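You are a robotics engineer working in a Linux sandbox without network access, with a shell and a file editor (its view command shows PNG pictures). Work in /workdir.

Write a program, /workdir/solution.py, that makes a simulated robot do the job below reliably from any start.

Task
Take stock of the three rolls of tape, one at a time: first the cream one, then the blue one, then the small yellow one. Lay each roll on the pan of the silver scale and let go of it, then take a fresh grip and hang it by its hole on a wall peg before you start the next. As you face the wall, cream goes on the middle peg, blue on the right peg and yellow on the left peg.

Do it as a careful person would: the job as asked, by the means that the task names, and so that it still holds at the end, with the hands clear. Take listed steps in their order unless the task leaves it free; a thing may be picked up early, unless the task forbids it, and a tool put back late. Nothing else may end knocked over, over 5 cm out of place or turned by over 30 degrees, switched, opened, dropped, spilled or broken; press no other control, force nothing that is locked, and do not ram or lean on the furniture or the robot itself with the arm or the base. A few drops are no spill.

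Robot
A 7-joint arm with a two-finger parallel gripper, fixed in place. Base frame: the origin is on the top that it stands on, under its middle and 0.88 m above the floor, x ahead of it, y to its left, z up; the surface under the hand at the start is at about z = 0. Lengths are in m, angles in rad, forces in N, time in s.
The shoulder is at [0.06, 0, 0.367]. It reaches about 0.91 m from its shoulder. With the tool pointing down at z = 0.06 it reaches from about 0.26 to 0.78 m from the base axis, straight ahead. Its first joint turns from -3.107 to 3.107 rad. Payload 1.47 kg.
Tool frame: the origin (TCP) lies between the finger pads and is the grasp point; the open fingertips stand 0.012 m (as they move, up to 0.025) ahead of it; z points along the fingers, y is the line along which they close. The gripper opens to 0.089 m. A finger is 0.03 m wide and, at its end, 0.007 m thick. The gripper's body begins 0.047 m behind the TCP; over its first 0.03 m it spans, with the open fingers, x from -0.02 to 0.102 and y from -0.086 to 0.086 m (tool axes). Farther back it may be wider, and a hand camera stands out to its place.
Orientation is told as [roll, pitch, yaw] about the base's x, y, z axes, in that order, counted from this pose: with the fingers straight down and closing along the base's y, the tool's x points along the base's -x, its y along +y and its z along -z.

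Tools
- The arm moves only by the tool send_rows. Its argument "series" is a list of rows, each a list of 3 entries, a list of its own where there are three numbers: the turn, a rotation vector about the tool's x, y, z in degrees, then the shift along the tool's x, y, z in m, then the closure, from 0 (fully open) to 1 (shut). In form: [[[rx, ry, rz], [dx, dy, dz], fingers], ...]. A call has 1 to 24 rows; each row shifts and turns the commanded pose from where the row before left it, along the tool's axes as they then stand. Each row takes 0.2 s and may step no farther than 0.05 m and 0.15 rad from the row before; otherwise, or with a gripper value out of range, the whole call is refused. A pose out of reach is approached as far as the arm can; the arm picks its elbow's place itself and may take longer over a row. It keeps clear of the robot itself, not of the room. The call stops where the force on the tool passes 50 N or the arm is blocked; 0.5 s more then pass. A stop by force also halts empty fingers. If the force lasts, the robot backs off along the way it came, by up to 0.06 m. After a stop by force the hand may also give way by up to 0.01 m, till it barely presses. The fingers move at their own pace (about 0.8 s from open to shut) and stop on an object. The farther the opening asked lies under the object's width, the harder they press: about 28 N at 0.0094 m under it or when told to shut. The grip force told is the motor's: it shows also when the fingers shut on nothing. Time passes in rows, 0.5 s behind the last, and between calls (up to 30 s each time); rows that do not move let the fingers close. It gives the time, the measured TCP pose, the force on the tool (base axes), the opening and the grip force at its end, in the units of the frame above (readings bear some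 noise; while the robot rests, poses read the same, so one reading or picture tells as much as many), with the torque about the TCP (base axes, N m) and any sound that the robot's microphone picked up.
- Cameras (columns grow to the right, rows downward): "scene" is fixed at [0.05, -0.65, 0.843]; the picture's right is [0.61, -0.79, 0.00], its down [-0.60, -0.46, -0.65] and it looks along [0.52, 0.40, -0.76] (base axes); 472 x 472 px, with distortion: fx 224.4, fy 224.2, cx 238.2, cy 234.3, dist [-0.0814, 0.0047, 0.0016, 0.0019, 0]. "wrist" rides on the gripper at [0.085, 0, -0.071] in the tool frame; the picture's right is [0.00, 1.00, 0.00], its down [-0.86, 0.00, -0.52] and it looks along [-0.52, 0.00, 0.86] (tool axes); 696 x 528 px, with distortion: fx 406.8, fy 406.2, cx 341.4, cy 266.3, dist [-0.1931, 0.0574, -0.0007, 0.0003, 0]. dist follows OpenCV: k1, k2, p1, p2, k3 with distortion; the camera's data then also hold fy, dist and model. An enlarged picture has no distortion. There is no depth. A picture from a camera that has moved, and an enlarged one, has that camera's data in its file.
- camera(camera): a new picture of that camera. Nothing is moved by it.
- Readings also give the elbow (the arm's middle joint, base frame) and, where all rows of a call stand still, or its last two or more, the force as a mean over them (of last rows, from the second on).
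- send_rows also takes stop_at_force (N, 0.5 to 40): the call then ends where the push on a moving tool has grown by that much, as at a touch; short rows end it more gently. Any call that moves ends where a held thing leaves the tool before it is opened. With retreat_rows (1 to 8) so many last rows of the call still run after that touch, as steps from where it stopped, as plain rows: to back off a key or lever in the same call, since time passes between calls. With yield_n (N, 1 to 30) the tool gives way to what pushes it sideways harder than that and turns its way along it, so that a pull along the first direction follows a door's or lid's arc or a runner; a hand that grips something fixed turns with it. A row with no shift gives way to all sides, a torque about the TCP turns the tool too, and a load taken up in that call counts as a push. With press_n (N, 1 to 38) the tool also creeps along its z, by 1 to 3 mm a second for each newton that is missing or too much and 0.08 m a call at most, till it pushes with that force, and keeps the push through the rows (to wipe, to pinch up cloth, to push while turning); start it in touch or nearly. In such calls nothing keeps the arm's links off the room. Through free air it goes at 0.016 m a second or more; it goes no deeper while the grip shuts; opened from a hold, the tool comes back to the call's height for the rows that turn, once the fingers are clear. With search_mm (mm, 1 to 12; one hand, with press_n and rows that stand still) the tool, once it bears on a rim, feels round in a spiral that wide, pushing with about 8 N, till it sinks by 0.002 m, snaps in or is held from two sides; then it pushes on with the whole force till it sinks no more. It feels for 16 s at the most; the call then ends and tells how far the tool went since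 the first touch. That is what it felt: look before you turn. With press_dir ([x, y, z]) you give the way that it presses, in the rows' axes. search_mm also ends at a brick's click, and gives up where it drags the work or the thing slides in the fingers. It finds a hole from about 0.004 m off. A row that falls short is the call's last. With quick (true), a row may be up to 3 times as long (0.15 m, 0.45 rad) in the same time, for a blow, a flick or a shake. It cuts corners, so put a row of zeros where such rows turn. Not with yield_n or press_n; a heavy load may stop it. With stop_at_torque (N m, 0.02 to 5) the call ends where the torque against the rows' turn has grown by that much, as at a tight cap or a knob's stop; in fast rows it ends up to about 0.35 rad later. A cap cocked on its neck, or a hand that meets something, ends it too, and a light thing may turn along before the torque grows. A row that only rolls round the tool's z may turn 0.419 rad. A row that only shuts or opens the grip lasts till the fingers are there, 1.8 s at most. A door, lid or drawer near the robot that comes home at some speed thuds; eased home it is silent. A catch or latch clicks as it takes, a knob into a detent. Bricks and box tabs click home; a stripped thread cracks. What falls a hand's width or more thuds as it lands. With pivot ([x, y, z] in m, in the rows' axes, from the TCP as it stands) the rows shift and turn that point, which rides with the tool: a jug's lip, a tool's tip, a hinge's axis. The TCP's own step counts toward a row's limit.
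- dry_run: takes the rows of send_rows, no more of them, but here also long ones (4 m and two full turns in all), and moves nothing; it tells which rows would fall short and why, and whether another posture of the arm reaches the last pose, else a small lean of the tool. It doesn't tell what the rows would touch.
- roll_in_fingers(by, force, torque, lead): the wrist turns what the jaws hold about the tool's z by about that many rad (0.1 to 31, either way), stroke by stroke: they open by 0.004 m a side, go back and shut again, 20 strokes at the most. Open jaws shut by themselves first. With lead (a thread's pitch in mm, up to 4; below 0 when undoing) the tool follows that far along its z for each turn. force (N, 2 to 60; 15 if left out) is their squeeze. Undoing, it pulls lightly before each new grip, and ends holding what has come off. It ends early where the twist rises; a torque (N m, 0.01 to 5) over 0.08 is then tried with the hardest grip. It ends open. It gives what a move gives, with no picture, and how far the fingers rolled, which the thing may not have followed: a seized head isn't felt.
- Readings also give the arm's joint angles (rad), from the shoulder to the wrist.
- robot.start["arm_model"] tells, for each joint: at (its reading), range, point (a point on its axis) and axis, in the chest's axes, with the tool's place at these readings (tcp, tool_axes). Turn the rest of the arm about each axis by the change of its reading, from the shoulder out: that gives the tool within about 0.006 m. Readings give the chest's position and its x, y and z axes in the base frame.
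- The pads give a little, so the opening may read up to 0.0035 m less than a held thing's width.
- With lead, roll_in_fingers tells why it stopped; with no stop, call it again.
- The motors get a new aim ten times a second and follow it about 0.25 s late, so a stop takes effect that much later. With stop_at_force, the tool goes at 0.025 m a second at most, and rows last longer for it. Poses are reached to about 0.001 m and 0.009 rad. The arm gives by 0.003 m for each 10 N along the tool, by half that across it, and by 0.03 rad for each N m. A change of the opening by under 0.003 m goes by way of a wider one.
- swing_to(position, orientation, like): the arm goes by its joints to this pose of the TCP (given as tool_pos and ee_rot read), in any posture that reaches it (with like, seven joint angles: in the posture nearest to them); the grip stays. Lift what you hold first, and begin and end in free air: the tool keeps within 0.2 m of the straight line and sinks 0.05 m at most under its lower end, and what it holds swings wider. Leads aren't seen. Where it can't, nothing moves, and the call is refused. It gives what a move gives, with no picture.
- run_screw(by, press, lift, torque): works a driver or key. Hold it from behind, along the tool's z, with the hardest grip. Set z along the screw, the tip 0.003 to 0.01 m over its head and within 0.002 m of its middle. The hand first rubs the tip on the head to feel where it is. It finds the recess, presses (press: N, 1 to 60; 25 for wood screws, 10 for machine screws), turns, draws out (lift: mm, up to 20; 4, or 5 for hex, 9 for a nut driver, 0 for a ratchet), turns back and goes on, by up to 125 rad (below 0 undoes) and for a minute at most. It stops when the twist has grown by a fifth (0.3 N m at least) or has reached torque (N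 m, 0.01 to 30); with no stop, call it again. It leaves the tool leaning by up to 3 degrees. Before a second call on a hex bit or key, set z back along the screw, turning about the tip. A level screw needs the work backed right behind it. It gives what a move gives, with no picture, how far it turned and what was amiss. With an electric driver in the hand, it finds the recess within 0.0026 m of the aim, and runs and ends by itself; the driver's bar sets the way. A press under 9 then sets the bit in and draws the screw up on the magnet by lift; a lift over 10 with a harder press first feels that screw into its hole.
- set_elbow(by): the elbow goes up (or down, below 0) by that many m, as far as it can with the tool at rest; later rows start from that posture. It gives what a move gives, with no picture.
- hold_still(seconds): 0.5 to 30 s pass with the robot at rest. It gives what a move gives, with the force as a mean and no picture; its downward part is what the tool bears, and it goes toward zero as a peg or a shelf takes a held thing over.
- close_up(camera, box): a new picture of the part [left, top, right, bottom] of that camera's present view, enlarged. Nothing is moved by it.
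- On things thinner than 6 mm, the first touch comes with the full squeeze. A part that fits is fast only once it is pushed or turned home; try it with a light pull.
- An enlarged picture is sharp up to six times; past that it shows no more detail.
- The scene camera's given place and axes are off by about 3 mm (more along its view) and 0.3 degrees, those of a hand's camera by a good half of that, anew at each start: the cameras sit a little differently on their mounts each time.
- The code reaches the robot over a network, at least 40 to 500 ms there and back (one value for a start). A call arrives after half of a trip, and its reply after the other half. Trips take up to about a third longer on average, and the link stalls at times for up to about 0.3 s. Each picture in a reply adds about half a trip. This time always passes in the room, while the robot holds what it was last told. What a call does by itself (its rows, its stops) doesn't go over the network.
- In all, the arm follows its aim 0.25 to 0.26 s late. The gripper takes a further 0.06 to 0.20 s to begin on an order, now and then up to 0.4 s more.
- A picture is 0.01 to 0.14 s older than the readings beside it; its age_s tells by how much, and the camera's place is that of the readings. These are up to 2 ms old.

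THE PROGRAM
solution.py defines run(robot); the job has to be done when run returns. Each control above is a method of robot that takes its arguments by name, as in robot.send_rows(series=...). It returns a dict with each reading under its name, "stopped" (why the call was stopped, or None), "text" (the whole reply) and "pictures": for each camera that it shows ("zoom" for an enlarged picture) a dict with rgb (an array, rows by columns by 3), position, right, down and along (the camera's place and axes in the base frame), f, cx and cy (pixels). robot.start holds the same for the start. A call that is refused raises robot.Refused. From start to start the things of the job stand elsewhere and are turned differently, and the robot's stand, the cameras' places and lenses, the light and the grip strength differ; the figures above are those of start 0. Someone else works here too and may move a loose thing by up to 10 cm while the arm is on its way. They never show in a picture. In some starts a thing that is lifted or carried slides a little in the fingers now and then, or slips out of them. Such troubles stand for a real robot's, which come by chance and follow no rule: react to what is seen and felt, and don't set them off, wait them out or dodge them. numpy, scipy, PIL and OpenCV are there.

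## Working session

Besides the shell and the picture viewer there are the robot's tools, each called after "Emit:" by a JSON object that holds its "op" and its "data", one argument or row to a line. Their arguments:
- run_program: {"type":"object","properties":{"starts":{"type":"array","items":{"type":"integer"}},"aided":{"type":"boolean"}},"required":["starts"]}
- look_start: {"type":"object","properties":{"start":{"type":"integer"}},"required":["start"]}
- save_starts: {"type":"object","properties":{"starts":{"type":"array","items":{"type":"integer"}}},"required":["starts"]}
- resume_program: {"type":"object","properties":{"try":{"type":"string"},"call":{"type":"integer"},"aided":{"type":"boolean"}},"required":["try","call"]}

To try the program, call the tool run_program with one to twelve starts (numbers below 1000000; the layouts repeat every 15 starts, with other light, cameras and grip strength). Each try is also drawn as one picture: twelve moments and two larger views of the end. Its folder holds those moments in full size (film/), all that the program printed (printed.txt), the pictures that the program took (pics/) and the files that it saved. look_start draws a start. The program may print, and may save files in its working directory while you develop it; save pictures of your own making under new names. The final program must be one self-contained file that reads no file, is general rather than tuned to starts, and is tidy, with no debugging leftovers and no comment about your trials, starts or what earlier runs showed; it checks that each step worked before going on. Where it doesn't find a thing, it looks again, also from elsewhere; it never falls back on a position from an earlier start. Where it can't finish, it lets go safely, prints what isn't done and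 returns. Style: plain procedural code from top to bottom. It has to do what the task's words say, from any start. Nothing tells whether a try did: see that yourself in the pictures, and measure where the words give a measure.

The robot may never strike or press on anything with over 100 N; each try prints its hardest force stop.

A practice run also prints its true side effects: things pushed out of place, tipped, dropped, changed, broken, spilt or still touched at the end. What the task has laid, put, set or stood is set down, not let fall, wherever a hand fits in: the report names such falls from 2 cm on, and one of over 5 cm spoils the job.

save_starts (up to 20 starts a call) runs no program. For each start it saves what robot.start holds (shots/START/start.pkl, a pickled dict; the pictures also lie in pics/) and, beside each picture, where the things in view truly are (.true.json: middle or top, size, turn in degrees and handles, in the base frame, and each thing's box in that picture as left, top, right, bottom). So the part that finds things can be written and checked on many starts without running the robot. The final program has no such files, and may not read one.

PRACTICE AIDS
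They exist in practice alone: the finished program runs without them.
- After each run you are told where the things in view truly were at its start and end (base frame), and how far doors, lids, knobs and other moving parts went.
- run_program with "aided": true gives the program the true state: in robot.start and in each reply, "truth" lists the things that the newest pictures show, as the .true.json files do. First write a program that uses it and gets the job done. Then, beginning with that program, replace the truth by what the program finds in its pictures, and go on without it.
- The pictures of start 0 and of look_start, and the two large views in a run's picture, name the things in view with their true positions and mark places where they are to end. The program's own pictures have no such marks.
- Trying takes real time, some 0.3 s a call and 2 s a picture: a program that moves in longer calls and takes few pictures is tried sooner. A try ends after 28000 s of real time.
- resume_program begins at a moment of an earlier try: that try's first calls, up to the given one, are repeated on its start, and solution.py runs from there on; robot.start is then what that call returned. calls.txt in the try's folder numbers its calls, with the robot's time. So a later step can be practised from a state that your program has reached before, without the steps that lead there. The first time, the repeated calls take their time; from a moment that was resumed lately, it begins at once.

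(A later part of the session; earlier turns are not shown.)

Emit:
{"op": "run_program", "data": {
  "starts": [2]
}}

```text
start 2: the program ran to its end; ended at 274 s after 192 calls; force stops 0; side effects: none; picture: runs/008_start2/film.png
truly, at the start (base frame, m): masking tape middle [0.448, -0.23, 0.013], turned 171.0 degrees; parts scale pan top [0.248, -0.213, 0.018], turned -90.0 degrees; middle wall peg top [0.2, -0.53, 0.443], turned 180.0 degrees; masking tape middle [0.104, -0.443, 0.013], turned 36.0 degrees; right wall peg top [0.0, -0.53, 0.443], turned 180.0 degrees; insulating tape middle [0.6, -0.217, 0.01], turned 53.0 degrees; left wall peg top [0.4, -0.53, 0.443], turned 180.0 degrees
truly, at the end (base frame, m): masking tape middle [0.2, -0.518, 0.405], turned -29.0 degrees; parts scale pan top [0.248, -0.213, 0.018], turned -90.0 degrees; middle wall peg top [0.2, -0.53, 0.443], turned 180.0 degrees; masking tape middle [-0.001, -0.517, 0.405], turned -165.0 degrees; insulating tape middle [0.4, -0.519, 0.427], turned -3.0 degrees; left wall peg top [0.4, -0.53, 0.443], turned 180.0 degrees; red reject bin middle [0.33, -0.468, 0.05], turned 180.0 degrees; lid middle [0.72, -0.415, 0.164], turned 180.0 degrees
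truly, parts that move: right side bench drawer slides from 0 (shut) to 465 (open) mm: 0 at the start, 0 to 0 on the way, 0 at the end; parts scale tare button slides from 0 (shut) to 2 (open) mm: -0 at the start, -0 to -0 on the way, -0 at the end
```

View /workdir/runs/008_start2/film.png

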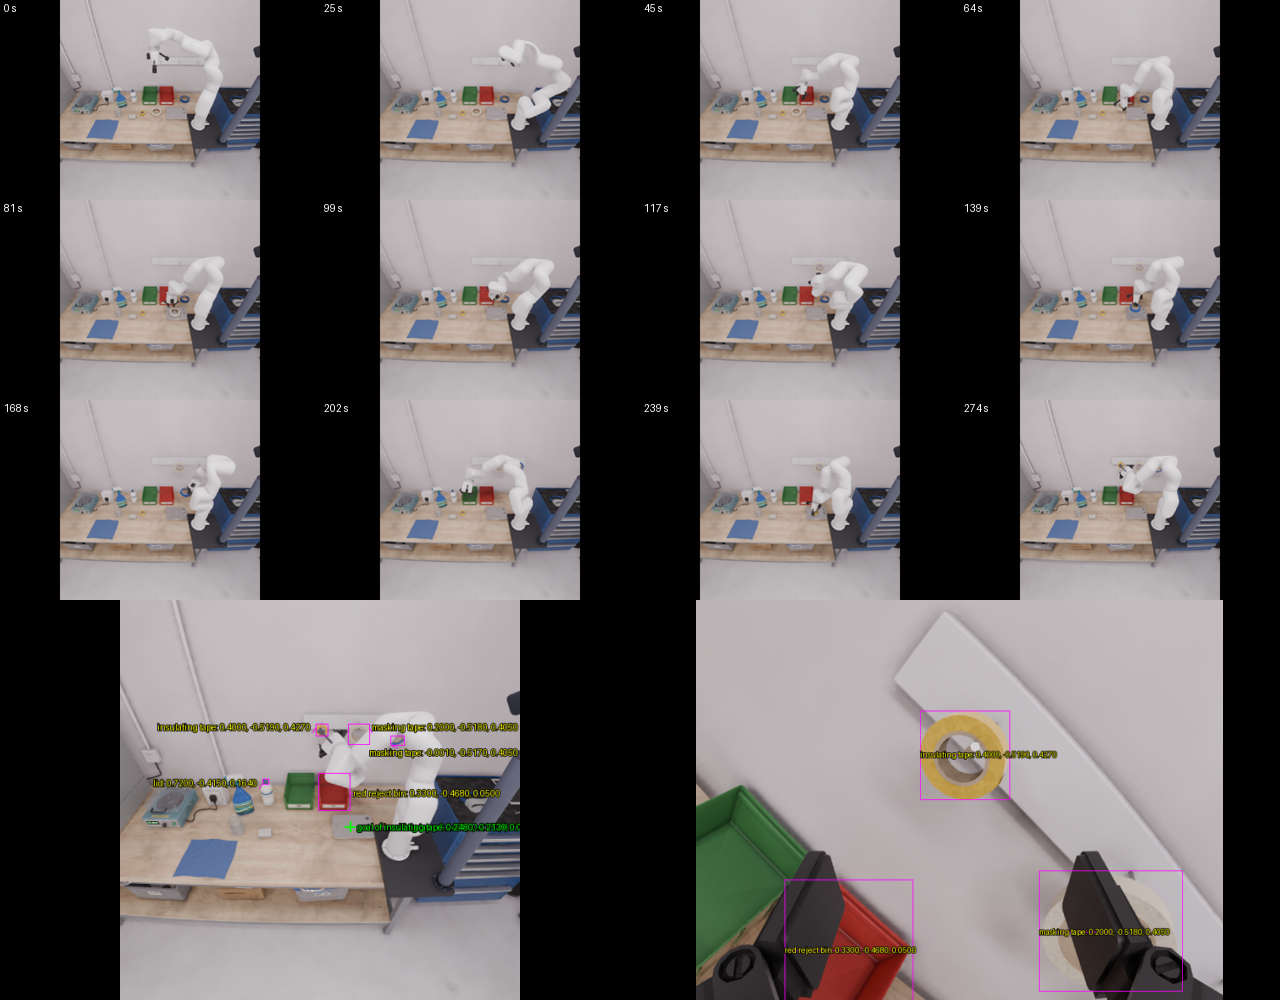

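```bash
cd /workdir/runs/008_start2; cat printed.txt; ls | head -80 | tr '\n' ' '; grep -v '^  t ' log.txt
```

```text
calls.txt film film.png log.txt pics printed.txt room_blue_0.pkl.gz room_blue_1.pkl.gz room_cream_0.pkl.gz room_cream_1.pkl.gz room_yellow_0.pkl.gz room_yellow_1.pkl.gz solution.py st.pkl v001.pkl v002.pkl v003.pkl v004.pkl v005.pkl v006.pkl v007.pkl v008.pkl v009.pkl v010.pkl v011.pkl v012.pkl v013.pkl v014.pkl v015.pkl v016.pkl v017.pkl v018.pkl v019.pkl v020.pkl v021.pkl v022.pkl v023.pkl v024.pkl v025.pkl v026.pkl v027.pkl v028.pkl v029.pkl v030.pkl v031.pkl v032.pkl v033.pkl v034.pkl v035.pkl v036.pkl v037.pkl v038.pkl v039.pkl v040.pkl v041.pkl v042.pkl v043.pkl  pic 1
 pic 2
 pic 3
 pic 4
scale [ 0.23  -0.214  0.018] -0.4 1.73 [np.float32(0.005264106), np.float32(0.050678212)]
roll cream (array([ 0.4475, -0.2327,  0.0125]), np.float64(0.67))
roll blue (array([ 0.1039, -0.4443,  0.0125]), np.float64(0.84))
roll yellow (array([ 0.599 , -0.22  ,  0.0095]), np.float64(0.73))
 pic 5
 pic 6
pegs [-0.2008  0.0085  0.4414  0.2008] [[0.056 0.053 0.028]]
 pic 7
refused it found no way there; nothing moved [-1.11, -0.72, -0.1, 2.23, -0.73, 1.09, 2.54]
refused it found no way there; nothing moved [-1.09, -0.72, -0.11, 2.23, -0.74, 1.1, 2.54]
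refused it found no way there; nothing moved [-1.3, -0.78, -0.06, 2.25, -0.66, 1.01, 2.37]
 pic 8
 pic 9
 pic 10
pegs [-0.2014  0.0091  0.44    0.2017] [[0.06  0.054 0.059]]
== cream 
 pic 11
 pic 12
roll cream (array([ 0.4488, -0.2306,  0.0125]), np.float64(0.62))
roll yellow (array([ 0.6016, -0.2171,  0.0095]), np.float64(0.74))
scale [ 0.2319 -0.2115  0.018 ] 0.1 1.76 [np.float32(0.0067395805), np.float32(0.05467333)]
move 0 of 244 [-1.004  0.335  0.358  2.417 -0.286  0.426 -2.236] room 0.040
 pic 13
roll cream (array([ 0.4483, -0.2314,  0.0125]), np.float64(0.59))
grip cream cost 0.45 [ 0.405 -0.242  0.029] [0.    0.045 0.016] [ 0.  0. -1.] shift [-0.0005 -0.0008  0.    ]
gripped 0.0203 [-0.5  0.2  0.8]
 pic 14
load cream 0.60 shift [ 0.1 -0.7 -1.4] axis [-0.006  0.003 -1.   ] [ 0.  0. -1.] 0.0203
move 0 of 160 [-0.707  0.005 -0.026  2.796 -0.01   0.349  0.841] room 0.053
 pic 15
load cream 0.64 shift [ 0.2 -1.3  0.8] axis [-0.01   0.003 -1.   ] [-0.006  0.003 -1.   ] 0.0203
scale [ 0.2328 -0.2102  0.018 ] -2.1 1.47 [None, None]
laid [-0.     -0.0001  0.0015] [-0.1  0.5 -0.4]
 pic 16
roll cream (array([ 0.2495, -0.2107,  0.0305]), np.float64(0.63))
scale [ 0.2311 -0.2162  0.018 ] 0.3 1.75 [None, np.float32(0.056572907)]
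== cream weighed
move 0 of 262 [-6.63e-01 -3.00e-03 -6.80e-02  2.80e+00 -2.00e-03  3.49e-01  8.46e-01] room 0.052
 pic 17
roll cream (array([ 0.2496, -0.2107,  0.0305]), np.float64(0.63))
scale [ 0.2314 -0.2171  0.018 ] 0.5 1.61 [None, np.float32(0.05367858)]
grip cream cost 2.62 [ 0.295 -0.211  0.047] [0.    0.045 0.016] [ 0.  0. -1.] shift [ 0.0001 -0.0001  0.    ]
gripped 0.0204 [ 0.3 -1.1  0.2]
 pic 18
load cream 0.61 shift [ 0.6 -1.8 -2.4] axis [-0.021  0.009 -1.   ] [ 0.  0. -1.] 0.0204
refused it found no way there; nothing moved [-0.44, 0.07, -0.14, 2.78, 0.33, -0.08, 0.24]
refused it found no way there; nothing moved [-0.54, 0.05, -0.05, 2.69, 0.39, -0.21, 0.4]
refused it found no way there; nothing moved [-0.54, 0.08, -0.08, 2.73, 0.41, -0.25, 0.12]
refused it found no way there; nothing moved [-0.59, 0.01, -0.12, 2.83, 0.3, -0.18, 0.13]
refused it found no way there; nothing moved [-0.47, -0.01, -0.22, 2.89, 0.3, -0.22, 0.05]
refused it found no way there; nothing moved [-0.55, 0.06, -0.1, 2.71, 0.49, -0.28, -0.19]
move 6 of 10 [-1.745 -0.635  0.834  2.761 -1.948  0.761  0.702] room 0.045
 pic 19
load cream 0.65 shift [-1.5  2.8  1.4] axis [ 0.006 -0.005 -1.   ] [-0.021  0.009 -1.   ] 0.0204
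hang cream cost 3.28 axis [ 0.21  0.98 -0.  ] tool x [ 0.9  -0.21 -0.38] z [-0.23 -0.97  0.02]
rested [ 0.     -0.0007  0.0012] [0.2 0.3 0.4]
 pic 20
hanging cream 0.62 [-0.0003  0.0651 -0.0342] [ 0.23  0.97 -0.02]
== blue 
 pic 21
 pic 22
roll blue (array([ 0.1049, -0.445 ,  0.0125]), np.float64(0.85))
scale [ 0.231  -0.2154  0.018 ] 1.1 1.96 [None, None]
move 0 of 162 [-1.545  0.269  0.052  2.494 -0.042  0.382  1.421] room 0.040
 pic 23
roll blue (array([ 0.1038, -0.4445,  0.0125]), np.float64(0.81))
grip blue cost 0.31 [ 0.093 -0.401  0.029] [ 0.    -0.045  0.016] [ 0.  0. -1.] shift [-0.0012  0.0004  0.    ]
gripped 0.0196 [ 0.3 -0.1  0.4]
 pic 24
load blue 0.82 shift [ 0.2 -0.8 -1.4] axis [-0.002 -0.009 -1.   ] [ 0.  0. -1.] 0.0196
move 0 of 153 [-1.1    0.003  0.126  2.8    0.009  0.347 -0.719] room 0.053
 pic 25
load blue 0.87 shift [1.  0.9 0. ] axis [-0.007 -0.012 -1.   ] [-0.002 -0.009 -1.   ] 0.0197
scale [ 0.2316 -0.2132  0.018 ] 1.8 1.5 [np.float32(0.010308845), None]
laid [ 0.0003 -0.0001  0.0019] [ 0.2 -0.5 -0.6]
 pic 26
roll blue (array([ 0.2494, -0.2131,  0.0305]), np.float64(0.77))
scale [ 0.2318 -0.2125  0.018 ] 0.7 1.76 [np.float32(0.0050179386), None]
== blue weighed
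move 0 of 265 [-1.155  0.08  -0.035  2.653  0.405  0.883  0.309] room 0.054
 pic 27
roll blue (array([ 0.2486, -0.214 ,  0.0305]), np.float64(0.77))
scale [ 0.2325 -0.2108  0.018 ] 2.3 1.21 [None, None]
grip blue cost 2.74 [ 0.203 -0.209  0.051] [ 0.003 -0.045  0.022] [-0.5   0.   -0.87] shift [-0.0008 -0.0009  0.    ]
gripped 0.0209 [ 0.1  0.  -0.6]
 pic 28
load blue 0.53 shift [ 3.4  1.4 -2.6] axis [-0.502  0.004 -0.865] [-0.5    0.    -0.866] 0.0209
move 0 of 29 [-2.316 -0.272 -0.047  2.541  1.463  1.384 -1.019] room 0.045
 pic 29
load blue 0.71 shift [-0.9 -1.   1.4] axis [-0.493  0.005 -0.87 ] [-0.502  0.004 -0.865] 0.0209
hang blue cost 1.92 axis [-0.21  0.98 -0.  ] tool x [-0.68 -0.66  0.32] z [ 0.63 -0.75 -0.19]
rested [-0.0009 -0.0005  0.0018] [0.1 0.1 0.2]
 pic 30
hanging blue 0.82 [-0.0003  0.0652 -0.0326] [-0.22  0.98 -0.02]
== yellow 
 pic 31
 pic 32
roll yellow (array([ 0.6002, -0.2175,  0.0095]), np.float64(0.72))
move 0 of 106 [-0.613  0.724  0.258  1.744 -0.258  0.709 -1.532] room 0.045
 pic 33
roll yellow (array([ 0.5998, -0.2172,  0.0095]), np.float64(0.79))
grip yellow cost 0.36 [ 0.6   -0.218  0.024] [0.    0.    0.015] [ 0.  0. -1.] shift [-0.0004  0.0004  0.    ]
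gripped 0.061 [ 0.2 -1.2  0.1]
 pic 34
load yellow 0.73 shift [ 2.4  0.3 -4.5] axis [-0.009  0.011 -1.   ] [ 0.  0. -1.] 0.061
move 0 of 159 [-0.756 -0.058 -0.089  2.918 -0.075  0.281 -0.511] room 0.051
 pic 35
load yellow 0.81 shift [-1.1 -0.1  2.6] axis [-0.009 -0.002 -1.   ] [-0.009  0.011 -1.   ] 0.061
scale [ 0.2313 -0.2134  0.018 ] 0.6 1.8 [np.float32(0.007938847), None]
laid [-0.0005  0.      0.0019] [ 0.1 -0.3  0.3]
 pic 36
roll yellow (array([ 0.2482, -0.2131,  0.0275]), np.float64(0.77))
scale [ 0.2319 -0.2141  0.018 ] 1.6 1.78 [np.float32(0.0067384504), np.float32(0.06684944)]
== yellow weighed
move 0 of 134 [-0.822 -0.07  -0.028  2.909 -0.003  0.3   -0.319] room 0.063
 pic 37
roll yellow (array([ 0.2483, -0.2131,  0.0275]), np.float64(0.78))
scale [ 0.2323 -0.2145  0.018 ] 0.4 1.8 [np.float32(0.0081437975), None]
grip yellow cost 1.68 [ 0.248 -0.213  0.042] [0.    0.    0.015] [ 0.  0. -1.] shift [0.0001 0.     0.    ]
gripped 0.0618 [ 0.3  0.  -0.4]
 pic 38
load yellow 0.84 shift [-2.2 -0.4 -0.8] axis [ 0.013 -0.007 -1.   ] [ 0.  0. -1.] 0.0618
move 0 of 172 [-0.129  0.394 -0.318  2.162  1.258 -1.244 -0.918] room 0.032
 pic 39
load yellow 0.82 shift [ 4.6 -0.2 -2. ] axis [-0.021 -0.005 -1.   ] [ 0.013 -0.007 -1.   ] 0.0618
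hang yellow cost 1.29 axis [ 0.  1. -0.] tool x [0.38 0.01 0.92] z [ 0.01 -1.    0.01]
rested [0.0003 0.0001 0.0049] [-0.1 -0.1  1.1]
 pic 40
hanging yellow 0.83 [ 0.0007  0.0638 -0.0117] [-0.01  1.    0.01]
 pic 41
hanging cream 0.53 [ 0.0006  0.0653 -0.0322] [ 0.23  0.97 -0.02]
 pic 42
hanging blue 0.81 [-0.0001  0.0657 -0.0323] [-0.22  0.98 -0.01]
 pic 43
hanging yellow 0.82 [ 0.0008  0.064  -0.0116] [-0.  1.  0.]
```

Emit:
{"op": "run_program", "data": {
  "starts": [0,1,3,4,5,6,7,8,9,10,11,12]
}}

```text
start 0: the program ran to its end; ended at 309 s after 188 calls; force stops 0; side effects: none; picture: runs/009_start0/film.png
truly, at the start (base frame, m): masking tape middle [0.188, -0.259, 0.013], turned 6.0 degrees; parts scale pan top [0.16, -0.443, 0.018], turned 0.0 degrees; middle wall peg top [0.53, -0.45, 0.443], turned -90.0 degrees; masking tape middle [0.128, -0.744, 0.013], turned -142.0 degrees; right wall peg top [0.53, -0.65, 0.443], turned -90.0 degrees; insulating tape middle [0.019, -0.202, 0.01], turned 47.0 degrees; left wall peg top [0.53, -0.25, 0.443], turned -90.0 degrees
truly, at the end (base frame, m): masking tape middle [0.517, -0.449, 0.406], turned -88.0 degrees; parts scale pan top [0.16, -0.443, 0.018], turned 0.0 degrees; middle wall peg top [0.53, -0.45, 0.443], turned -90.0 degrees; masking tape middle [0.517, -0.65, 0.405], turned 91.0 degrees; right wall peg top [0.53, -0.65, 0.443], turned -90.0 degrees; insulating tape middle [0.529, -0.25, 0.426], turned -89.0 degrees; left wall peg top [0.53, -0.25, 0.443], turned -90.0 degrees
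truly, parts that move: spray bottle trigger turns from 0 (shut) to 20 (open) degrees: -0 at the start, -0 to -0 on the way, -0 at the end; parts scale tare button slides from 0 (shut) to 2 (open) mm: -0 at the start, -0 to -0 on the way, -0 at the end

start 1: the program ran to its end; ended at 279 s after 175 calls; force stops 0; side effects: none; picture: runs/009_start1/film.png
truly, at the start (base frame, m): masking tape middle [0.216, 0.076, 0.013], turned 136.0 degrees; parts scale pan top [0.453, 0.16, 0.018], turned 90.0 degrees; middle wall peg top [0.45, 0.53, 0.443], turned 0.0 degrees; masking tape middle [0.697, 0.171, 0.013], turned 162.0 degrees; right wall peg top [0.65, 0.53, 0.443], turned 0.0 degrees; insulating tape middle [0.189, 0.206, 0.01], turned -98.0 degrees; left wall peg top [0.25, 0.53, 0.443], turned 0.0 degrees; lid middle [-0.07, 0.415, 0.164], turned 0.0 degrees
truly, at the end (base frame, m): masking tape middle [0.45, 0.512, 0.406], turned 176.0 degrees; parts scale pan top [0.453, 0.16, 0.018], turned 90.0 degrees; middle wall peg top [0.45, 0.53, 0.443], turned 0.0 degrees; masking tape middle [0.649, 0.515, 0.405], turned 50.0 degrees; right wall peg top [0.65, 0.53, 0.443], turned 0.0 degrees; insulating tape middle [0.249, 0.526, 0.426], turned -180.0 degrees; left wall peg top [0.25, 0.53, 0.443], turned 0.0 degrees
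truly, parts that move: spray bottle trigger turns from 0 (shut) to 20 (open) degrees: -0 at the start, -0 to -0 on the way, -0 at the end; right side bench drawer slides from 0 (shut) to 465 (open) mm: 0 at the start, 0 to 0 on the way, 0 at the end; parts scale tare button slides from 0 (shut) to 2 (open) mm: -0 at the start, -0 to -0 on the way, -0 at the end

start 3: the program ran to its end; ended at 386 s after 286 calls; force stops 0; side effects: none; picture: runs/009_start3/film.png
truly, at the start (base frame, m): masking tape middle [0.516, -0.081, 0.013], turned -155.0 degrees; parts scale pan top [0.298, -0.086, 0.018], turned -90.0 degrees; middle wall peg top [0.25, -0.53, 0.443], turned 180.0 degrees; masking tape middle [0.057, -0.26, 0.013], turned -95.0 degrees; insulating tape middle [0.57, 0.049, 0.01], turned 170.0 degrees; left wall peg top [0.45, -0.53, 0.443], turned 180.0 degrees
truly, at the end (base frame, m): masking tape middle [0.25, -0.514, 0.406], turned -1.0 degrees; parts scale pan top [0.298, -0.086, 0.018], turned -90.0 degrees; middle wall peg top [0.25, -0.53, 0.443], turned 180.0 degrees; masking tape middle [0.05, -0.515, 0.406], turned -180.0 degrees; right wall peg top [0.05, -0.53, 0.443], turned 180.0 degrees; insulating tape middle [0.369, -0.313, 0.035], turned 90.0 degrees; left wall peg top [0.45, -0.53, 0.443], turned 180.0 degrees
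truly, parts that move: spray bottle trigger turns from 0 (shut) to 20 (open) degrees: -0 at the start, -0 to -0 on the way, -0 at the end; right side bench drawer slides from 0 (shut) to 465 (open) mm: 0 at the start, 0 to 0 on the way, 0 at the end; parts scale tare button slides from 0 (shut) to 2 (open) mm: -0 at the start, -0 to -0 on the way, -0 at the end
Not done: the yellow roll; it was not found.

start 4: the program ran to its end; ended at 334 s after 223 calls; force stops 0; side effects: none; picture: runs/009_start4/film.png
truly, at the start (base frame, m): masking tape middle [0.415, 0.132, 0.013], turned -45.0 degrees; parts scale pan top [0.272, 0.046, 0.018], turned -45.0 degrees; middle wall peg top [0.552, -0.198, 0.443], turned -135.0 degrees; masking tape middle [0.144, -0.205, 0.013], turned 3.0 degrees; right wall peg top [0.41, -0.339, 0.443], turned -135.0 degrees; insulating tape middle [0.345, 0.31, 0.01], turned 140.0 degrees; left wall peg top [0.693, -0.056, 0.443], turned -135.0 degrees
truly, at the end (base frame, m): masking tape middle [0.553, -0.198, 0.406], turned -147.0 degrees; parts scale pan top [0.272, 0.046, 0.018], turned -45.0 degrees; masking tape middle [0.402, -0.331, 0.405], turned 34.0 degrees; insulating tape middle [0.687, -0.05, 0.426], turned -131.0 degrees; left wall peg top [0.693, -0.056, 0.443], turned -135.0 degrees
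truly, parts that move: parts scale tare button slides from 0 (shut) to 2 (open) mm: -0 at the start, -0 to -0 on the way, -0 at the end

start 5: the program ran to its end; ended at 448 s after 261 calls; force stops 0; side effects: none; picture: runs/009_start5/film.png
truly, at the start (base frame, m): masking tape middle [0.379, 0.2, 0.013], turned 90.0 degrees; parts scale pan top [0.541, 0.16, 0.018], turned 90.0 degrees; middle wall peg top [0.45, 0.53, 0.443], turned 0.0 degrees; masking tape middle [0.686, 0.36, 0.013], turned 161.0 degrees; right wall peg top [0.65, 0.53, 0.443], turned 0.0 degrees; insulating tape middle [0.231, 0.248, 0.01], turned 86.0 degrees; left wall peg top [0.25, 0.53, 0.443], turned 0.0 degrees
truly, at the end (base frame, m): masking tape middle [0.45, 0.516, 0.406], turned 178.0 degrees; parts scale pan top [0.541, 0.16, 0.018], turned 90.0 degrees; middle wall peg top [0.45, 0.53, 0.443], turned 0.0 degrees; masking tape middle [0.65, 0.518, 0.406], turned -179.0 degrees; right wall peg top [0.65, 0.53, 0.443], turned 0.0 degrees; insulating tape middle [0.25, 0.522, 0.426], turned -1.0 degrees; left wall peg top [0.25, 0.53, 0.443], turned 0.0 degrees
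truly, parts that move: spray bottle trigger turns from 0 (shut) to 20 (open) degrees: -0 at the start, -0 to -0 on the way, -0 at the end; right side bench drawer slides from 0 (shut) to 465 (open) mm: 0 at the start, 0 to 0 on the way, 0 at the end; parts scale tare button slides from 0 (shut) to 2 (open) mm: -0 at the start, -0 to -0 on the way, -0 at the end

start 6: the program ran to its end; ended at 320 s after 212 calls; force stops 0; side effects: none; picture: runs/009_start6/film.png
truly, at the start (base frame, m): masking tape middle [0.391, -0.2, 0.013], turned -90.0 degrees; parts scale pan top [0.229, -0.16, 0.018], turned -90.0 degrees; middle wall peg top [0.25, -0.53, 0.443], turned -180.0 degrees; masking tape middle [0.028, -0.363, 0.013], turned -75.0 degrees; right wall peg top [0.05, -0.53, 0.443], turned -180.0 degrees; insulating tape middle [0.618, -0.217, 0.01], turned -78.0 degrees; left wall peg top [0.45, -0.53, 0.443], turned -180.0 degrees
truly, at the end (base frame, m): masking tape middle [0.25, -0.528, 0.405], turned 130.0 degrees; parts scale pan top [0.229, -0.16, 0.018], turned -90.0 degrees; middle wall peg top [0.25, -0.53, 0.443], turned -180.0 degrees; masking tape middle [0.05, -0.516, 0.405], turned 1.0 degrees; insulating tape middle [0.45, -0.514, 0.427], turned -177.0 degrees; left wall peg top [0.45, -0.53, 0.443], turned -180.0 degrees
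truly, parts that move: right side bench drawer slides from 0 (shut) to 465 (open) mm: 0 at the start, 0 to 0 on the way, 0 at the end; parts scale tare button slides from 0 (shut) to 2 (open) mm: -0 at the start, -0 to -0 on the way, -0 at the end; spray bottle trigger turns from 0 (shut) to 20 (open) degrees: -0 at the start, -0 to -0 on the way, -0 at the end

start 7: the program ran to its end; ended at 354 s after 222 calls; force stops 0; side effects: none; picture: runs/009_start7/film.png
truly, at the start (base frame, m): masking tape middle [0.46, -0.143, 0.013], turned -90.0 degrees; parts scale pan top [0.298, -0.103, 0.018], turned -90.0 degrees; middle wall peg top [0.25, -0.53, 0.443], turned 180.0 degrees; right wall peg top [0.05, -0.53, 0.443], turned 180.0 degrees; insulating tape middle [0.507, -0.018, 0.01], turned -152.0 degrees; left wall peg top [0.45, -0.53, 0.443], turned 180.0 degrees
truly, at the end (base frame, m): masking tape middle [0.25, -0.532, 0.406], turned 159.0 degrees; parts scale pan top [0.298, -0.103, 0.018], turned -90.0 degrees; middle wall peg top [0.25, -0.53, 0.443], turned 180.0 degrees; insulating tape middle [0.45, -0.521, 0.427], turned -177.0 degrees; left wall peg top [0.45, -0.53, 0.443], turned 180.0 degrees; red reject bin middle [0.38, -0.358, 0.05], turned 180.0 degrees; green pass bin middle [0.58, -0.358, 0.05], turned 180.0 degrees
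truly, parts that move: right side bench drawer slides from 0 (shut) to 465 (open) mm: 0 at the start, 0 to 0 on the way, 0 at the end; parts scale tare button slides from 0 (shut) to 2 (open) mm: -0 at the start, -0 to -0 on the way, -0 at the end

start 8: the program ran to its end; ended at 302 s after 201 calls; force stops 0; side effects: none; picture: runs/009_start8/film.png
truly, at the start (base frame, m): masking tape middle [0.531, 0.065, 0.013], turned 2.0 degrees; parts scale pan top [0.298, -0.016, 0.018], turned -90.0 degrees; middle wall peg top [0.25, -0.48, 0.443], turned 180.0 degrees; masking tape middle [0.221, -0.272, 0.013], turned 176.0 degrees; right wall peg top [0.05, -0.48, 0.443], turned 180.0 degrees; insulating tape middle [0.657, 0.018, 0.01], turned 98.0 degrees; left wall peg top [0.45, -0.48, 0.443], turned 180.0 degrees
truly, at the end (base frame, m): masking tape middle [0.25, -0.48, 0.405], turned -21.0 degrees; parts scale pan top [0.298, -0.016, 0.018], turned -90.0 degrees; middle wall peg top [0.25, -0.48, 0.443], turned 180.0 degrees; masking tape middle [0.05, -0.479, 0.405], turned -168.0 degrees; insulating tape middle [0.449, -0.461, 0.426], turned 2.0 degrees; left wall peg top [0.45, -0.48, 0.443], turned 180.0 degrees
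truly, parts that move: right side bench drawer slides from 0 (shut) to 465 (open) mm: 0 at the start, 0 to 0 on the way, 0 at the end; parts scale tare button slides from 0 (shut) to 2 (open) mm: -0 at the start, -0 to -0 on the way, -0 at the end

start 9: the program ran to its end; ended at 305 s after 196 calls; force stops 0; side effects: none; picture: runs/009_start9/film.png
truly, at the start (base frame, m): masking tape middle [0.468, -0.034, 0.013], turned 95.0 degrees; parts scale pan top [0.298, -0.114, 0.018], turned -90.0 degrees; middle wall peg top [0.25, -0.53, 0.443], turned -180.0 degrees; masking tape middle [0.133, -0.349, 0.013], turned -122.0 degrees; right wall peg top [0.05, -0.53, 0.443], turned -180.0 degrees; insulating tape middle [0.59, -0.084, 0.01], turned -107.0 degrees; left wall peg top [0.45, -0.53, 0.443], turned -180.0 degrees
truly, at the end (base frame, m): masking tape middle [0.25, -0.532, 0.406], turned 167.0 degrees; parts scale pan top [0.298, -0.114, 0.018], turned -90.0 degrees; middle wall peg top [0.25, -0.53, 0.443], turned -180.0 degrees; masking tape middle [0.05, -0.519, 0.406], turned 1.0 degrees; right wall peg top [0.05, -0.53, 0.443], turned -180.0 degrees; insulating tape middle [0.45, -0.52, 0.427], turned 179.0 degrees; left wall peg top [0.45, -0.53, 0.443], turned -180.0 degrees
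truly, parts that move: right side bench drawer slides from 0 (shut) to 465 (open) mm: 0 at the start, 0 to 0 on the way, 0 at the end; parts scale tare button slides from 0 (shut) to 2 (open) mm: -0 at the start, -0 to -0 on the way, -0 at the end; spray bottle trigger turns from 0 (shut) to 20 (open) degrees: -0 at the start, -0 to -0 on the way, -0 at the end

start 10: the program ran to its end; ended at 275 s after 175 calls; force stops 0; side effects: none; picture: runs/009_start10/film.png
truly, at the start (base frame, m): masking tape middle [0.342, -0.108, 0.013], turned -57.0 degrees; parts scale pan top [0.46, -0.233, 0.018], turned 45.0 degrees; middle wall peg top [0.693, 0.056, 0.443], turned -45.0 degrees; masking tape middle [0.568, -0.46, 0.013], turned 8.0 degrees; right wall peg top [0.834, -0.085, 0.443], turned -45.0 degrees; insulating tape middle [0.183, -0.18, 0.01], turned -84.0 degrees; left wall peg top [0.552, 0.198, 0.443], turned -45.0 degrees
truly, at the end (base frame, m): masking tape middle [0.682, 0.046, 0.405], turned -45.0 degrees; parts scale pan top [0.46, -0.233, 0.018], turned 45.0 degrees; middle wall peg top [0.693, 0.056, 0.443], turned -45.0 degrees; masking tape middle [0.822, -0.098, 0.405], turned -45.0 degrees; right wall peg top [0.834, -0.085, 0.443], turned -45.0 degrees; insulating tape middle [0.551, 0.197, 0.426], turned -47.0 degrees; left wall peg top [0.552, 0.198, 0.443], turned -45.0 degrees
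truly, parts that move: parts scale tare button slides from 0 (shut) to 2 (open) mm: -0 at the start, -0 to -0 on the way, -0 at the end

start 11: the program ran to its end; ended at 315 s after 184 calls; force stops 0; side effects: none; picture: runs/009_start11/film.png
truly, at the start (base frame, m): masking tape middle [0.453, -0.194, 0.013], turned 171.0 degrees; parts scale pan top [0.248, -0.193, 0.018], turned -90.0 degrees; middle wall peg top [0.2, -0.53, 0.443], turned 180.0 degrees; masking tape middle [0.014, -0.21, 0.013], turned 35.0 degrees; right wall peg top [0.0, -0.53, 0.443], turned 180.0 degrees; insulating tape middle [0.485, -0.051, 0.01], turned -128.0 degrees; left wall peg top [0.4, -0.53, 0.443], turned 180.0 degrees
truly, at the end (base frame, m): masking tape middle [0.199, -0.519, 0.405], turned -13.0 degrees; parts scale pan top [0.248, -0.193, 0.018], turned -90.0 degrees; middle wall peg top [0.2, -0.53, 0.443], turned 180.0 degrees; masking tape middle [0.0, -0.529, 0.406], turned 15.0 degrees; right wall peg top [0.0, -0.53, 0.443], turned 180.0 degrees; insulating tape middle [0.4, -0.526, 0.426], turned 178.0 degrees; left wall peg top [0.4, -0.53, 0.443], turned 180.0 degrees; red reject bin middle [0.33, -0.448, 0.05], turned 180.0 degrees
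truly, parts that move: parts scale tare button slides from 0 (shut) to 2 (open) mm: -0 at the start, -0 to -0 on the way, -0 at the end; right side bench drawer slides from 0 (shut) to 465 (open) mm: 0 at the start, 0 to 0 on the way, 0 at the end

start 12: the program ran to its end; ended at 282 s after 175 calls; force stops 0; side effects: none; picture: runs/009_start12/film.png
truly, at the start (base frame, m): masking tape middle [0.46, -0.252, 0.013], turned -90.0 degrees; parts scale pan top [0.298, -0.212, 0.018], turned -90.0 degrees; middle wall peg top [0.25, -0.53, 0.443], turned -180.0 degrees; masking tape middle [0.135, -0.488, 0.013], turned 102.0 degrees; right wall peg top [0.05, -0.53, 0.443], turned -180.0 degrees; insulating tape middle [0.521, -0.104, 0.01], turned 37.0 degrees; left wall peg top [0.45, -0.53, 0.443], turned -180.0 degrees
truly, at the end (base frame, m): masking tape middle [0.25, -0.514, 0.406], turned -27.0 degrees; parts scale pan top [0.298, -0.212, 0.018], turned -90.0 degrees; middle wall peg top [0.25, -0.53, 0.443], turned -180.0 degrees; insulating tape middle [0.45, -0.518, 0.426], turned 179.0 degrees; left wall peg top [0.45, -0.53, 0.443], turned -180.0 degrees; red reject bin middle [0.38, -0.467, 0.05], turned -180.0 degrees
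truly, parts that move: right side bench drawer slides from 0 (shut) to 465 (open) mm: 0 at the start, 0 to 0 on the way, 0 at the end; parts scale tare button slides from 0 (shut) to 2 (open) mm: -0 at the start, -0 to -0 on the way, -0 at the end; spray bottle trigger turns from 0 (shut) to 20 (open) degrees: -0 at the start, -0 to -0 on the way, -0 at the end
```

```bash
cd /workdir/runs; for s in 0 1 3 4 5 6 7 8 9 10 11 12; do echo "### $s"; cat 009_start$s/printed.txt; grep -v '^  t \|^ pic\|^scale\|^roll\|^gripped\|^pegs' 009_start$s/log.txt | cut -c1-60 | awk '{print $1}' | sort | uniq -c | tr '\n' ' '; echo; done; echo; grep -v '^ pic' 009_start3/log.txt | awk '/== yellow/{p=1} p' | cut -c1-170 | head -120
```

```text
### 0
      6 ==       6 grip       3 hang       6 hanging       3 laid      14 load      15 move       3 rested 
### 1
      6 ==       6 grip       3 hang       6 hanging       3 laid      13 load      13 move       3 rested 
### 3
Not done: the yellow roll; it was not found.
     10 ==       4 LOST       9 grip       3 hang       4 hanging       3 laid      17 load      20 move       1 no       3 off       7 refused       2 rested 
### 4
      7 ==       7 grip       4 hang       6 hanging       3 laid      21 load      22 move       3 rested 
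### 5
      9 ==       2 LOST       9 grip       3 hang       6 hanging       3 laid      20 load      22 move       8 no       3 rested 
### 6
      7 ==       7 grip       3 hang       6 hanging       3 laid      14 load      15 move       2 refused       3 rested 
### 7
      1 2.627e+00]       7 ==       7 grip       3 hang       6 hanging       3 laid      16 load      18 move       1 no       9 refused       3 rested 
### 8
      1 2.000e-03]       6 ==       6 grip       3 hang       6 hanging       3 laid      15 load      15 move       1 off       4 refused       3 rested 
### 9
      6 ==       6 grip       3 hang       6 hanging       3 laid      14 load      14 move       1 refused       3 rested 
### 10
      6 ==       6 grip       3 hang       6 hanging       3 laid      13 load      13 move       3 rested 
### 11
      6 ==       6 grip       3 hang       6 hanging       3 laid      12 load      12 move       1 refused       3 rested 
### 12
      6 ==       6 grip       3 hang       6 hanging       3 laid      12 load      12 move       3 rested 

== yellow 
  t 260.7 [0.1621, -0.43, 0.3] 0.0443 [-0.4, -0.2, 0.3]  
  t 262.5 [0.306, -0.3905, 0.2326] 0.0443 [0.0, -1.0, 0.0]  
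  t 263.8 [0.4376, -0.3327, 0.2123] 0.0443 [-1.0, -0.5, 0.0]  
  t 265.8 [0.5396, -0.1837, 0.2112] 0.0443 [0.2, -0.8, -0.3]  
  t 267.2 [0.5531, 0.0409, 0.2247] 0.0443 [-0.3, -0.5, 0.3]  
  t 269.6 [0.5346, 0.0076, 0.2149] 0.0443 [0.1, -0.3, 0.1]  
  t 271.9 [0.5244, -0.0054, 0.2171] 0.0443 [0.4, 0.3, -0.5]  
roll yellow (array([0.5701, 0.0483, 0.0095]), np.float64(0.37))
  t 273.9 [0.5245, -0.0055, 0.2172] 0.0856 [0.3, 0.3, -0.2]  ['mean force']
  t 275.7 [0.57, 0.0482, 0.0939] 0.0856 [1.3, 0.4, 0.6]  
move 0 of 142 [ 0.023  0.531  0.07   2.066 -0.066  0.55  -2.217] room 0.044
roll yellow (array([0.5699, 0.0508, 0.0095]), np.float64(0.78))
grip yellow cost 0.35 [0.57  0.048 0.024] [0.    0.    0.015] [ 0.  0. -1.] shift [-0.0002  0.0025  0.    ]
  t 277.0 [0.5697, 0.0509, 0.0951] 0.0856 [-0.5, -0.2, 0.4]  
  t 280.4 [0.5704, 0.0502, 0.0247] 0.0856 [0.4, -0.7, -0.7]  
  t 281.5 [0.5699, 0.0503, 0.0248] 0.0617 [0.6, -0.3, 0.9]  ['mean force']
gripped 0.0617 [ 0.6 -0.3  0.9]
  t 283.3 [0.5701, 0.051, 0.1127] 0.0617 [0.2, 0.1, -0.5]  
load yellow 0.74 shift [ 1.3  1.3 -0. ] axis [-0.019 -0.025 -1.   ] [ 0.  0. -1.] 0.0617
  t 285.0 [0.4449, -0.0546, 0.1245] 0.0617 [-0.3, 0.4, -0.6]  
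  t 286.5 [0.2958, -0.0866, 0.1124] 0.0617 [-0.1, 0.4, -0.3]  
move 0 of 155 [-0.237 -0.159 -0.133  2.993 -0.117  0.339 -1.306] room 0.053
load yellow 0.77 shift [ 0.1 -0.4 -0.5] axis [-0.017 -0.007 -1.   ] [-0.019 -0.025 -1.   ] 0.0617
scale [ 0.28   -0.0827  0.018 ] 180.3 1.66 [None, np.float32(0.006370877)]
  t 287.8 [0.2974, -0.0833, 0.112] 0.0617 [0.0, -0.5, -0.3]  
  t 291.0 [0.2963, -0.0834, 0.0456] 0.0617 [0.6, -0.9, 0.1]  
  t 292.4 [0.2961, -0.0834, 0.0436] 0.0617 [-1.1, -0.2, 0.4] stopped in row 4: the force on the tool changed by as much as was asked; the commanded pose now lies on the r
laid [-0.0008 -0.0001  0.0017] [-1.1 -0.2  0.4]
  t 293.6 [0.2962, -0.0834, 0.0436] 0.0855 [0.0, -0.1, -0.2]  ['mean force']
  t 295.4 [0.2969, -0.0836, 0.1323] 0.0855 [-0.5, 0.8, 0.3]  
  t 297.9 [0.2971, -0.0836, 0.1321] 0.0855 [-0.8, 0.1, -0.4]  ['mean force']
roll yellow (array([ 0.2964, -0.0844,  0.0275]), np.float64(0.8))
scale [ 0.28   -0.0826  0.018 ] 0.2 1.68 [np.float32(0.005255042), np.float32(0.071954586)]
== yellow weighed
  t 299.2 [0.2971, -0.0836, 0.1321] 0.0855 [-0.4, -1.5, 0.2]  ['mean force']
  t 302.6 [0.3022, -0.0814, 0.1171] 0.0855 [0.1, 0.3, 0.2]  
move 0 of 124 [-0.042  0.099 -0.066  2.646 -0.389  0.869 -0.311] room 0.064
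roll yellow (array([ 0.2953, -0.0854,  0.0275]), np.float64(0.83))
scale [ 0.2799 -0.0842  0.018 ] 0.9 1.78 [None, np.float32(0.089839354)]
grip yellow cost 1.78 [ 0.302 -0.081  0.047] [0.004 0.    0.02 ] [-0.5   0.   -0.87] shift [-0.001 -0.001  0.   ]
  t 303.9 [0.3002, -0.0818, 0.1171] 0.0855 [-0.3, 0.7, 0.8]  
  t 307.2 [0.301, -0.0828, 0.0473] 0.0855 [0.3, 0.5, 0.5]  
  t 308.4 [0.301, -0.0828, 0.0473] 0.0615 [0.8, 0.4, -1.0]  ['mean force']
gripped 0.0615 [ 0.8  0.4 -1. ]
  t 310.1 [0.3015, -0.0832, 0.1372] 0.0615 [-0.9, -0.4, -1.3]  
load yellow 0.72 shift [ 2.4  0.6 -1. ] axis [-0.504  0.019 -0.864] [-0.5    0.    -0.866] 0.0615
  t 312.8 [0.3421, -0.2909, 0.2426] 0.0615 [-0.2, -1.1, 0.0]  
  t 314.4 [0.4487, -0.4092, 0.4443] 0.0615 [0.2, -0.6, 0.2]  
move 0 of 248 [-0.227  0.414 -0.168  2.103 -1.944  1.817 -0.148] room 0.037
load yellow 0.42 shift [-5.4  0.7 18.2] axis [-0.976  0.04  -0.215] [-0.504  0.019 -0.864] 0.0615
refused it found no way there; nothing moved [-0.15, 0.85, -0.35, 1.69, -1.82, 2.12, -0.22]
refused it found no way there; nothing moved [-0.1, 0.73, -0.39, 1.92, -1.9, 2.05, -0.01]
refused it found no way there; nothing moved [-0.2, 0.82, -0.25, 1.53, -1.65, 2.1, -0.05]
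refused it found no way there; nothing moved [-0.13, 0.73, -0.36, 1.92, -1.91, 2.06, -0.02]
refused it found no way there; nothing moved [-0.14, 0.86, -0.36, 1.69, -1.81, 2.11, -0.21]
refused it found no way there; nothing moved [-0.2, 0.82, -0.25, 1.53, -1.65, 2.1, -0.05]
refused it found no way there; nothing moved [-0.2, 0.61, -0.4, 2.25, -2.35, 2.13, -0.06]
  t 317.1 [0.4395, -0.4197, 0.4389] 0.0615 [0.0, 0.1, -0.2]  
  t 318.3 [0.4335, -0.4116, 0.4439] 0.0615 [0.4, -0.6, 0.1]  
move 7 of 33 [ 0.192  0.646 -0.888  2.409 -2.487  1.908 -0.178] room 0.036
load yellow 0.43 shift [ 16.4  -5.3 -15.5] axis [-0.803  0.071 -0.592] [-0.976  0.04  -0.215] 0.0615
  t 321.1 [0.494, -0.3813, 0.4155] 0.0615 [0.0, 0.5, -0.6]  
  t 322.4 [0.4532, -0.4012, 0.4426] 0.0615 [-0.4, 0.6, -1.0]  
move 0 of 210 [ 0.248  0.979 -0.831  1.819 -1.56   1.791  0.044] room 0.037
load yellow 0.45 shift [ 2.1  0.4 -1.7] axis [-0.741  0.086 -0.666] [-0.803  0.071 -0.592] 0.0615
  t 324.5 [0.4498, -0.4012, 0.4464] 0.0615 [-0.2, 0.1, -0.7]  
move 0 of 239 [ 0.297  0.88  -0.841  1.909 -1.602  1.726  0.063] room 0.036
load yellow 0.46 shift [ 0.1  0.1 -0.9] axis [-0.779  0.08  -0.622] [-0.741  0.086 -0.666] 0.0615
hang yellow cost 0.12 axis [-0.  1.  0.] tool x [ 0.36 -0.74 -0.57] z [-0.28 -0.67  0.69]
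  t 326.0 [0.4499, -0.401, 0.4475] 0.0615 [-0.2, -0.5, -1.3]  
  t 328.8 [0.4513, -0.4537, 0.4458] 0.0615 [0.7, 3.9, -3.1]  
  t 331.3 [0.4484, -0.5044, 0.4448] 0.0615 [-0.8, 0.4, -1.7]  
  t 333.7 [0.4502, -0.456, 0.4477] 0.0615 [1.2, 0.4, 0.0]  
  t 336.5 [0.4496, -0.4009, 0.4474] 0.0615 [0.6, 0.2, 0.1]  
no move of 0
LOST yellow
  t 337.8 [0.4494, -0.4011, 0.4474] 0.0856 [0.6, 0.0, 0.4]  ['mean force', 'heard']
== yellow weighed
  t 339.9 [0.2762, -0.3977, 0.3499] 0.0856 [-0.5, -0.1, 0.1]  
  t 342.2 [0.2981, -0.2866, 0.401] 0.0856 [0.4, -0.5, 0.8]  
roll yellow (array([ 0.3717, -0.3125,  0.0095]), np.float64(0.32))
  t 345.2 [0.0865, -0.3406, 0.3394] 0.0856 [0.4, -0.7, -0.3]  
off plan [-1.14 -0.02 -0.23  2.02 -0.18  1.64  2.41] [-0.876 -0.023 -0.487  2.021 -0.18   1.648  2.409]
  t 346.4 [0.0675, -0.3094, 0.3825] 0.0856 [0.4, 0.2, -0.4]  
  t 348.1 [0.0338, -0.3723, 0.4008] 0.0856 [0.5, 0.2, -0.4]  
roll yellow None
  t 349.9 [0.061, -0.2916, 0.3967] 0.0851 [-0.1, 0.7, 0.2]  
roll yellow (array([ 0.3769, -0.3105,  0.0095]), np.float64(0.66))
  t 353.0 [0.2718, -0.3133, 0.3122] 0.0859 [-0.6, -0.8, 0.0]  
  t 354.2 [0.4581, -0.2757, 0.2056] 0.0859 [-0.2, 0.7, -0.2]  
  t 356.5 [0.3745, -0.3293, 0.2229] 0.0859 [-0.9, 0.0, -0.3]  
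roll yellow (array([ 0.3701, -0.3144,  0.0095]), np.float64(0.29))
scale [ 0.2796 -0.086   0.018 ] 0.1 1.84 [np.float32(0.0037829902), np.float32(0.064879134)]
  t 358.6 [0.2981, -0.2864, 0.4016] 0.0859 [-0.1, 0.2, 0.9]  
roll yellow (array([ 0.3625, -0.3122,  0.0095]), np.float64(0.3))
  t 361.4 [0.1359, -0.3215, 0.3606] 0.0859 [-0.2, -0.7, -0.2]  
  t 362.3 [0.0334, -0.3717, 0.401] 0.0859 [-0.4, 0.4, -0.5]  
roll yellow None
  t 364.8 [0.061, -0.2917, 0.3971] 0.0859 [-0.4, 0.5, 0.0]  
roll yellow (array([ 0.3765, -0.3107,  0.0095]), np.float64(0.66))
  t 366.7 [0.061, -0.2916, 0.3971] 0.0886 [-0.4, 0.5, -0.9]  ['mean force']
  t 369.3 [0.056, -0.3693, 0.4256] 0.0886 [0.8, 0.6, -0.4]  
  t 371.5 [0.0625, -0.436, 0.5013] 0.0886 [0.3, 0.1, 0.4]  
  t 373.6 [0.1589, -0.4439, 0.5082] 0.0886 [0.5, 0.9, -0.9]  
  t 375.7 [0.2676, -0.4215, 0.5159] 0.0886 [0.0, 0.5, 0.4]  
hanging cream 0.56 [-0.0009  0.067  -0.0349] [0.03 1.   0.02]
  t 378.3 [0.3062, -0.3997, 0.5083] 0.0886 [-0.4, 0.5, 0.1]  
  t 380.2 [0.3416, -0.3801, 0.4891] 0.0886 [-0.7, -0.4, 0.2]  
  t 382.1 [0.2602, -0.4051, 0.4922] 0.0886 [-0.2, 0.0, -0.7]  
  t 384.0 [0.1776, -0.4152, 0.4926] 0.0886 [-0.3, 1.0, 0.3]  
  t 386.0 [0.0949, -0.4092, 0.4926] 0.0886 [-0.7, 0.1, -0.8]  
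hanging blue 0.80 [ 0.0006  0.0671 -0.0354] [-0.01  1.    0.02]
```

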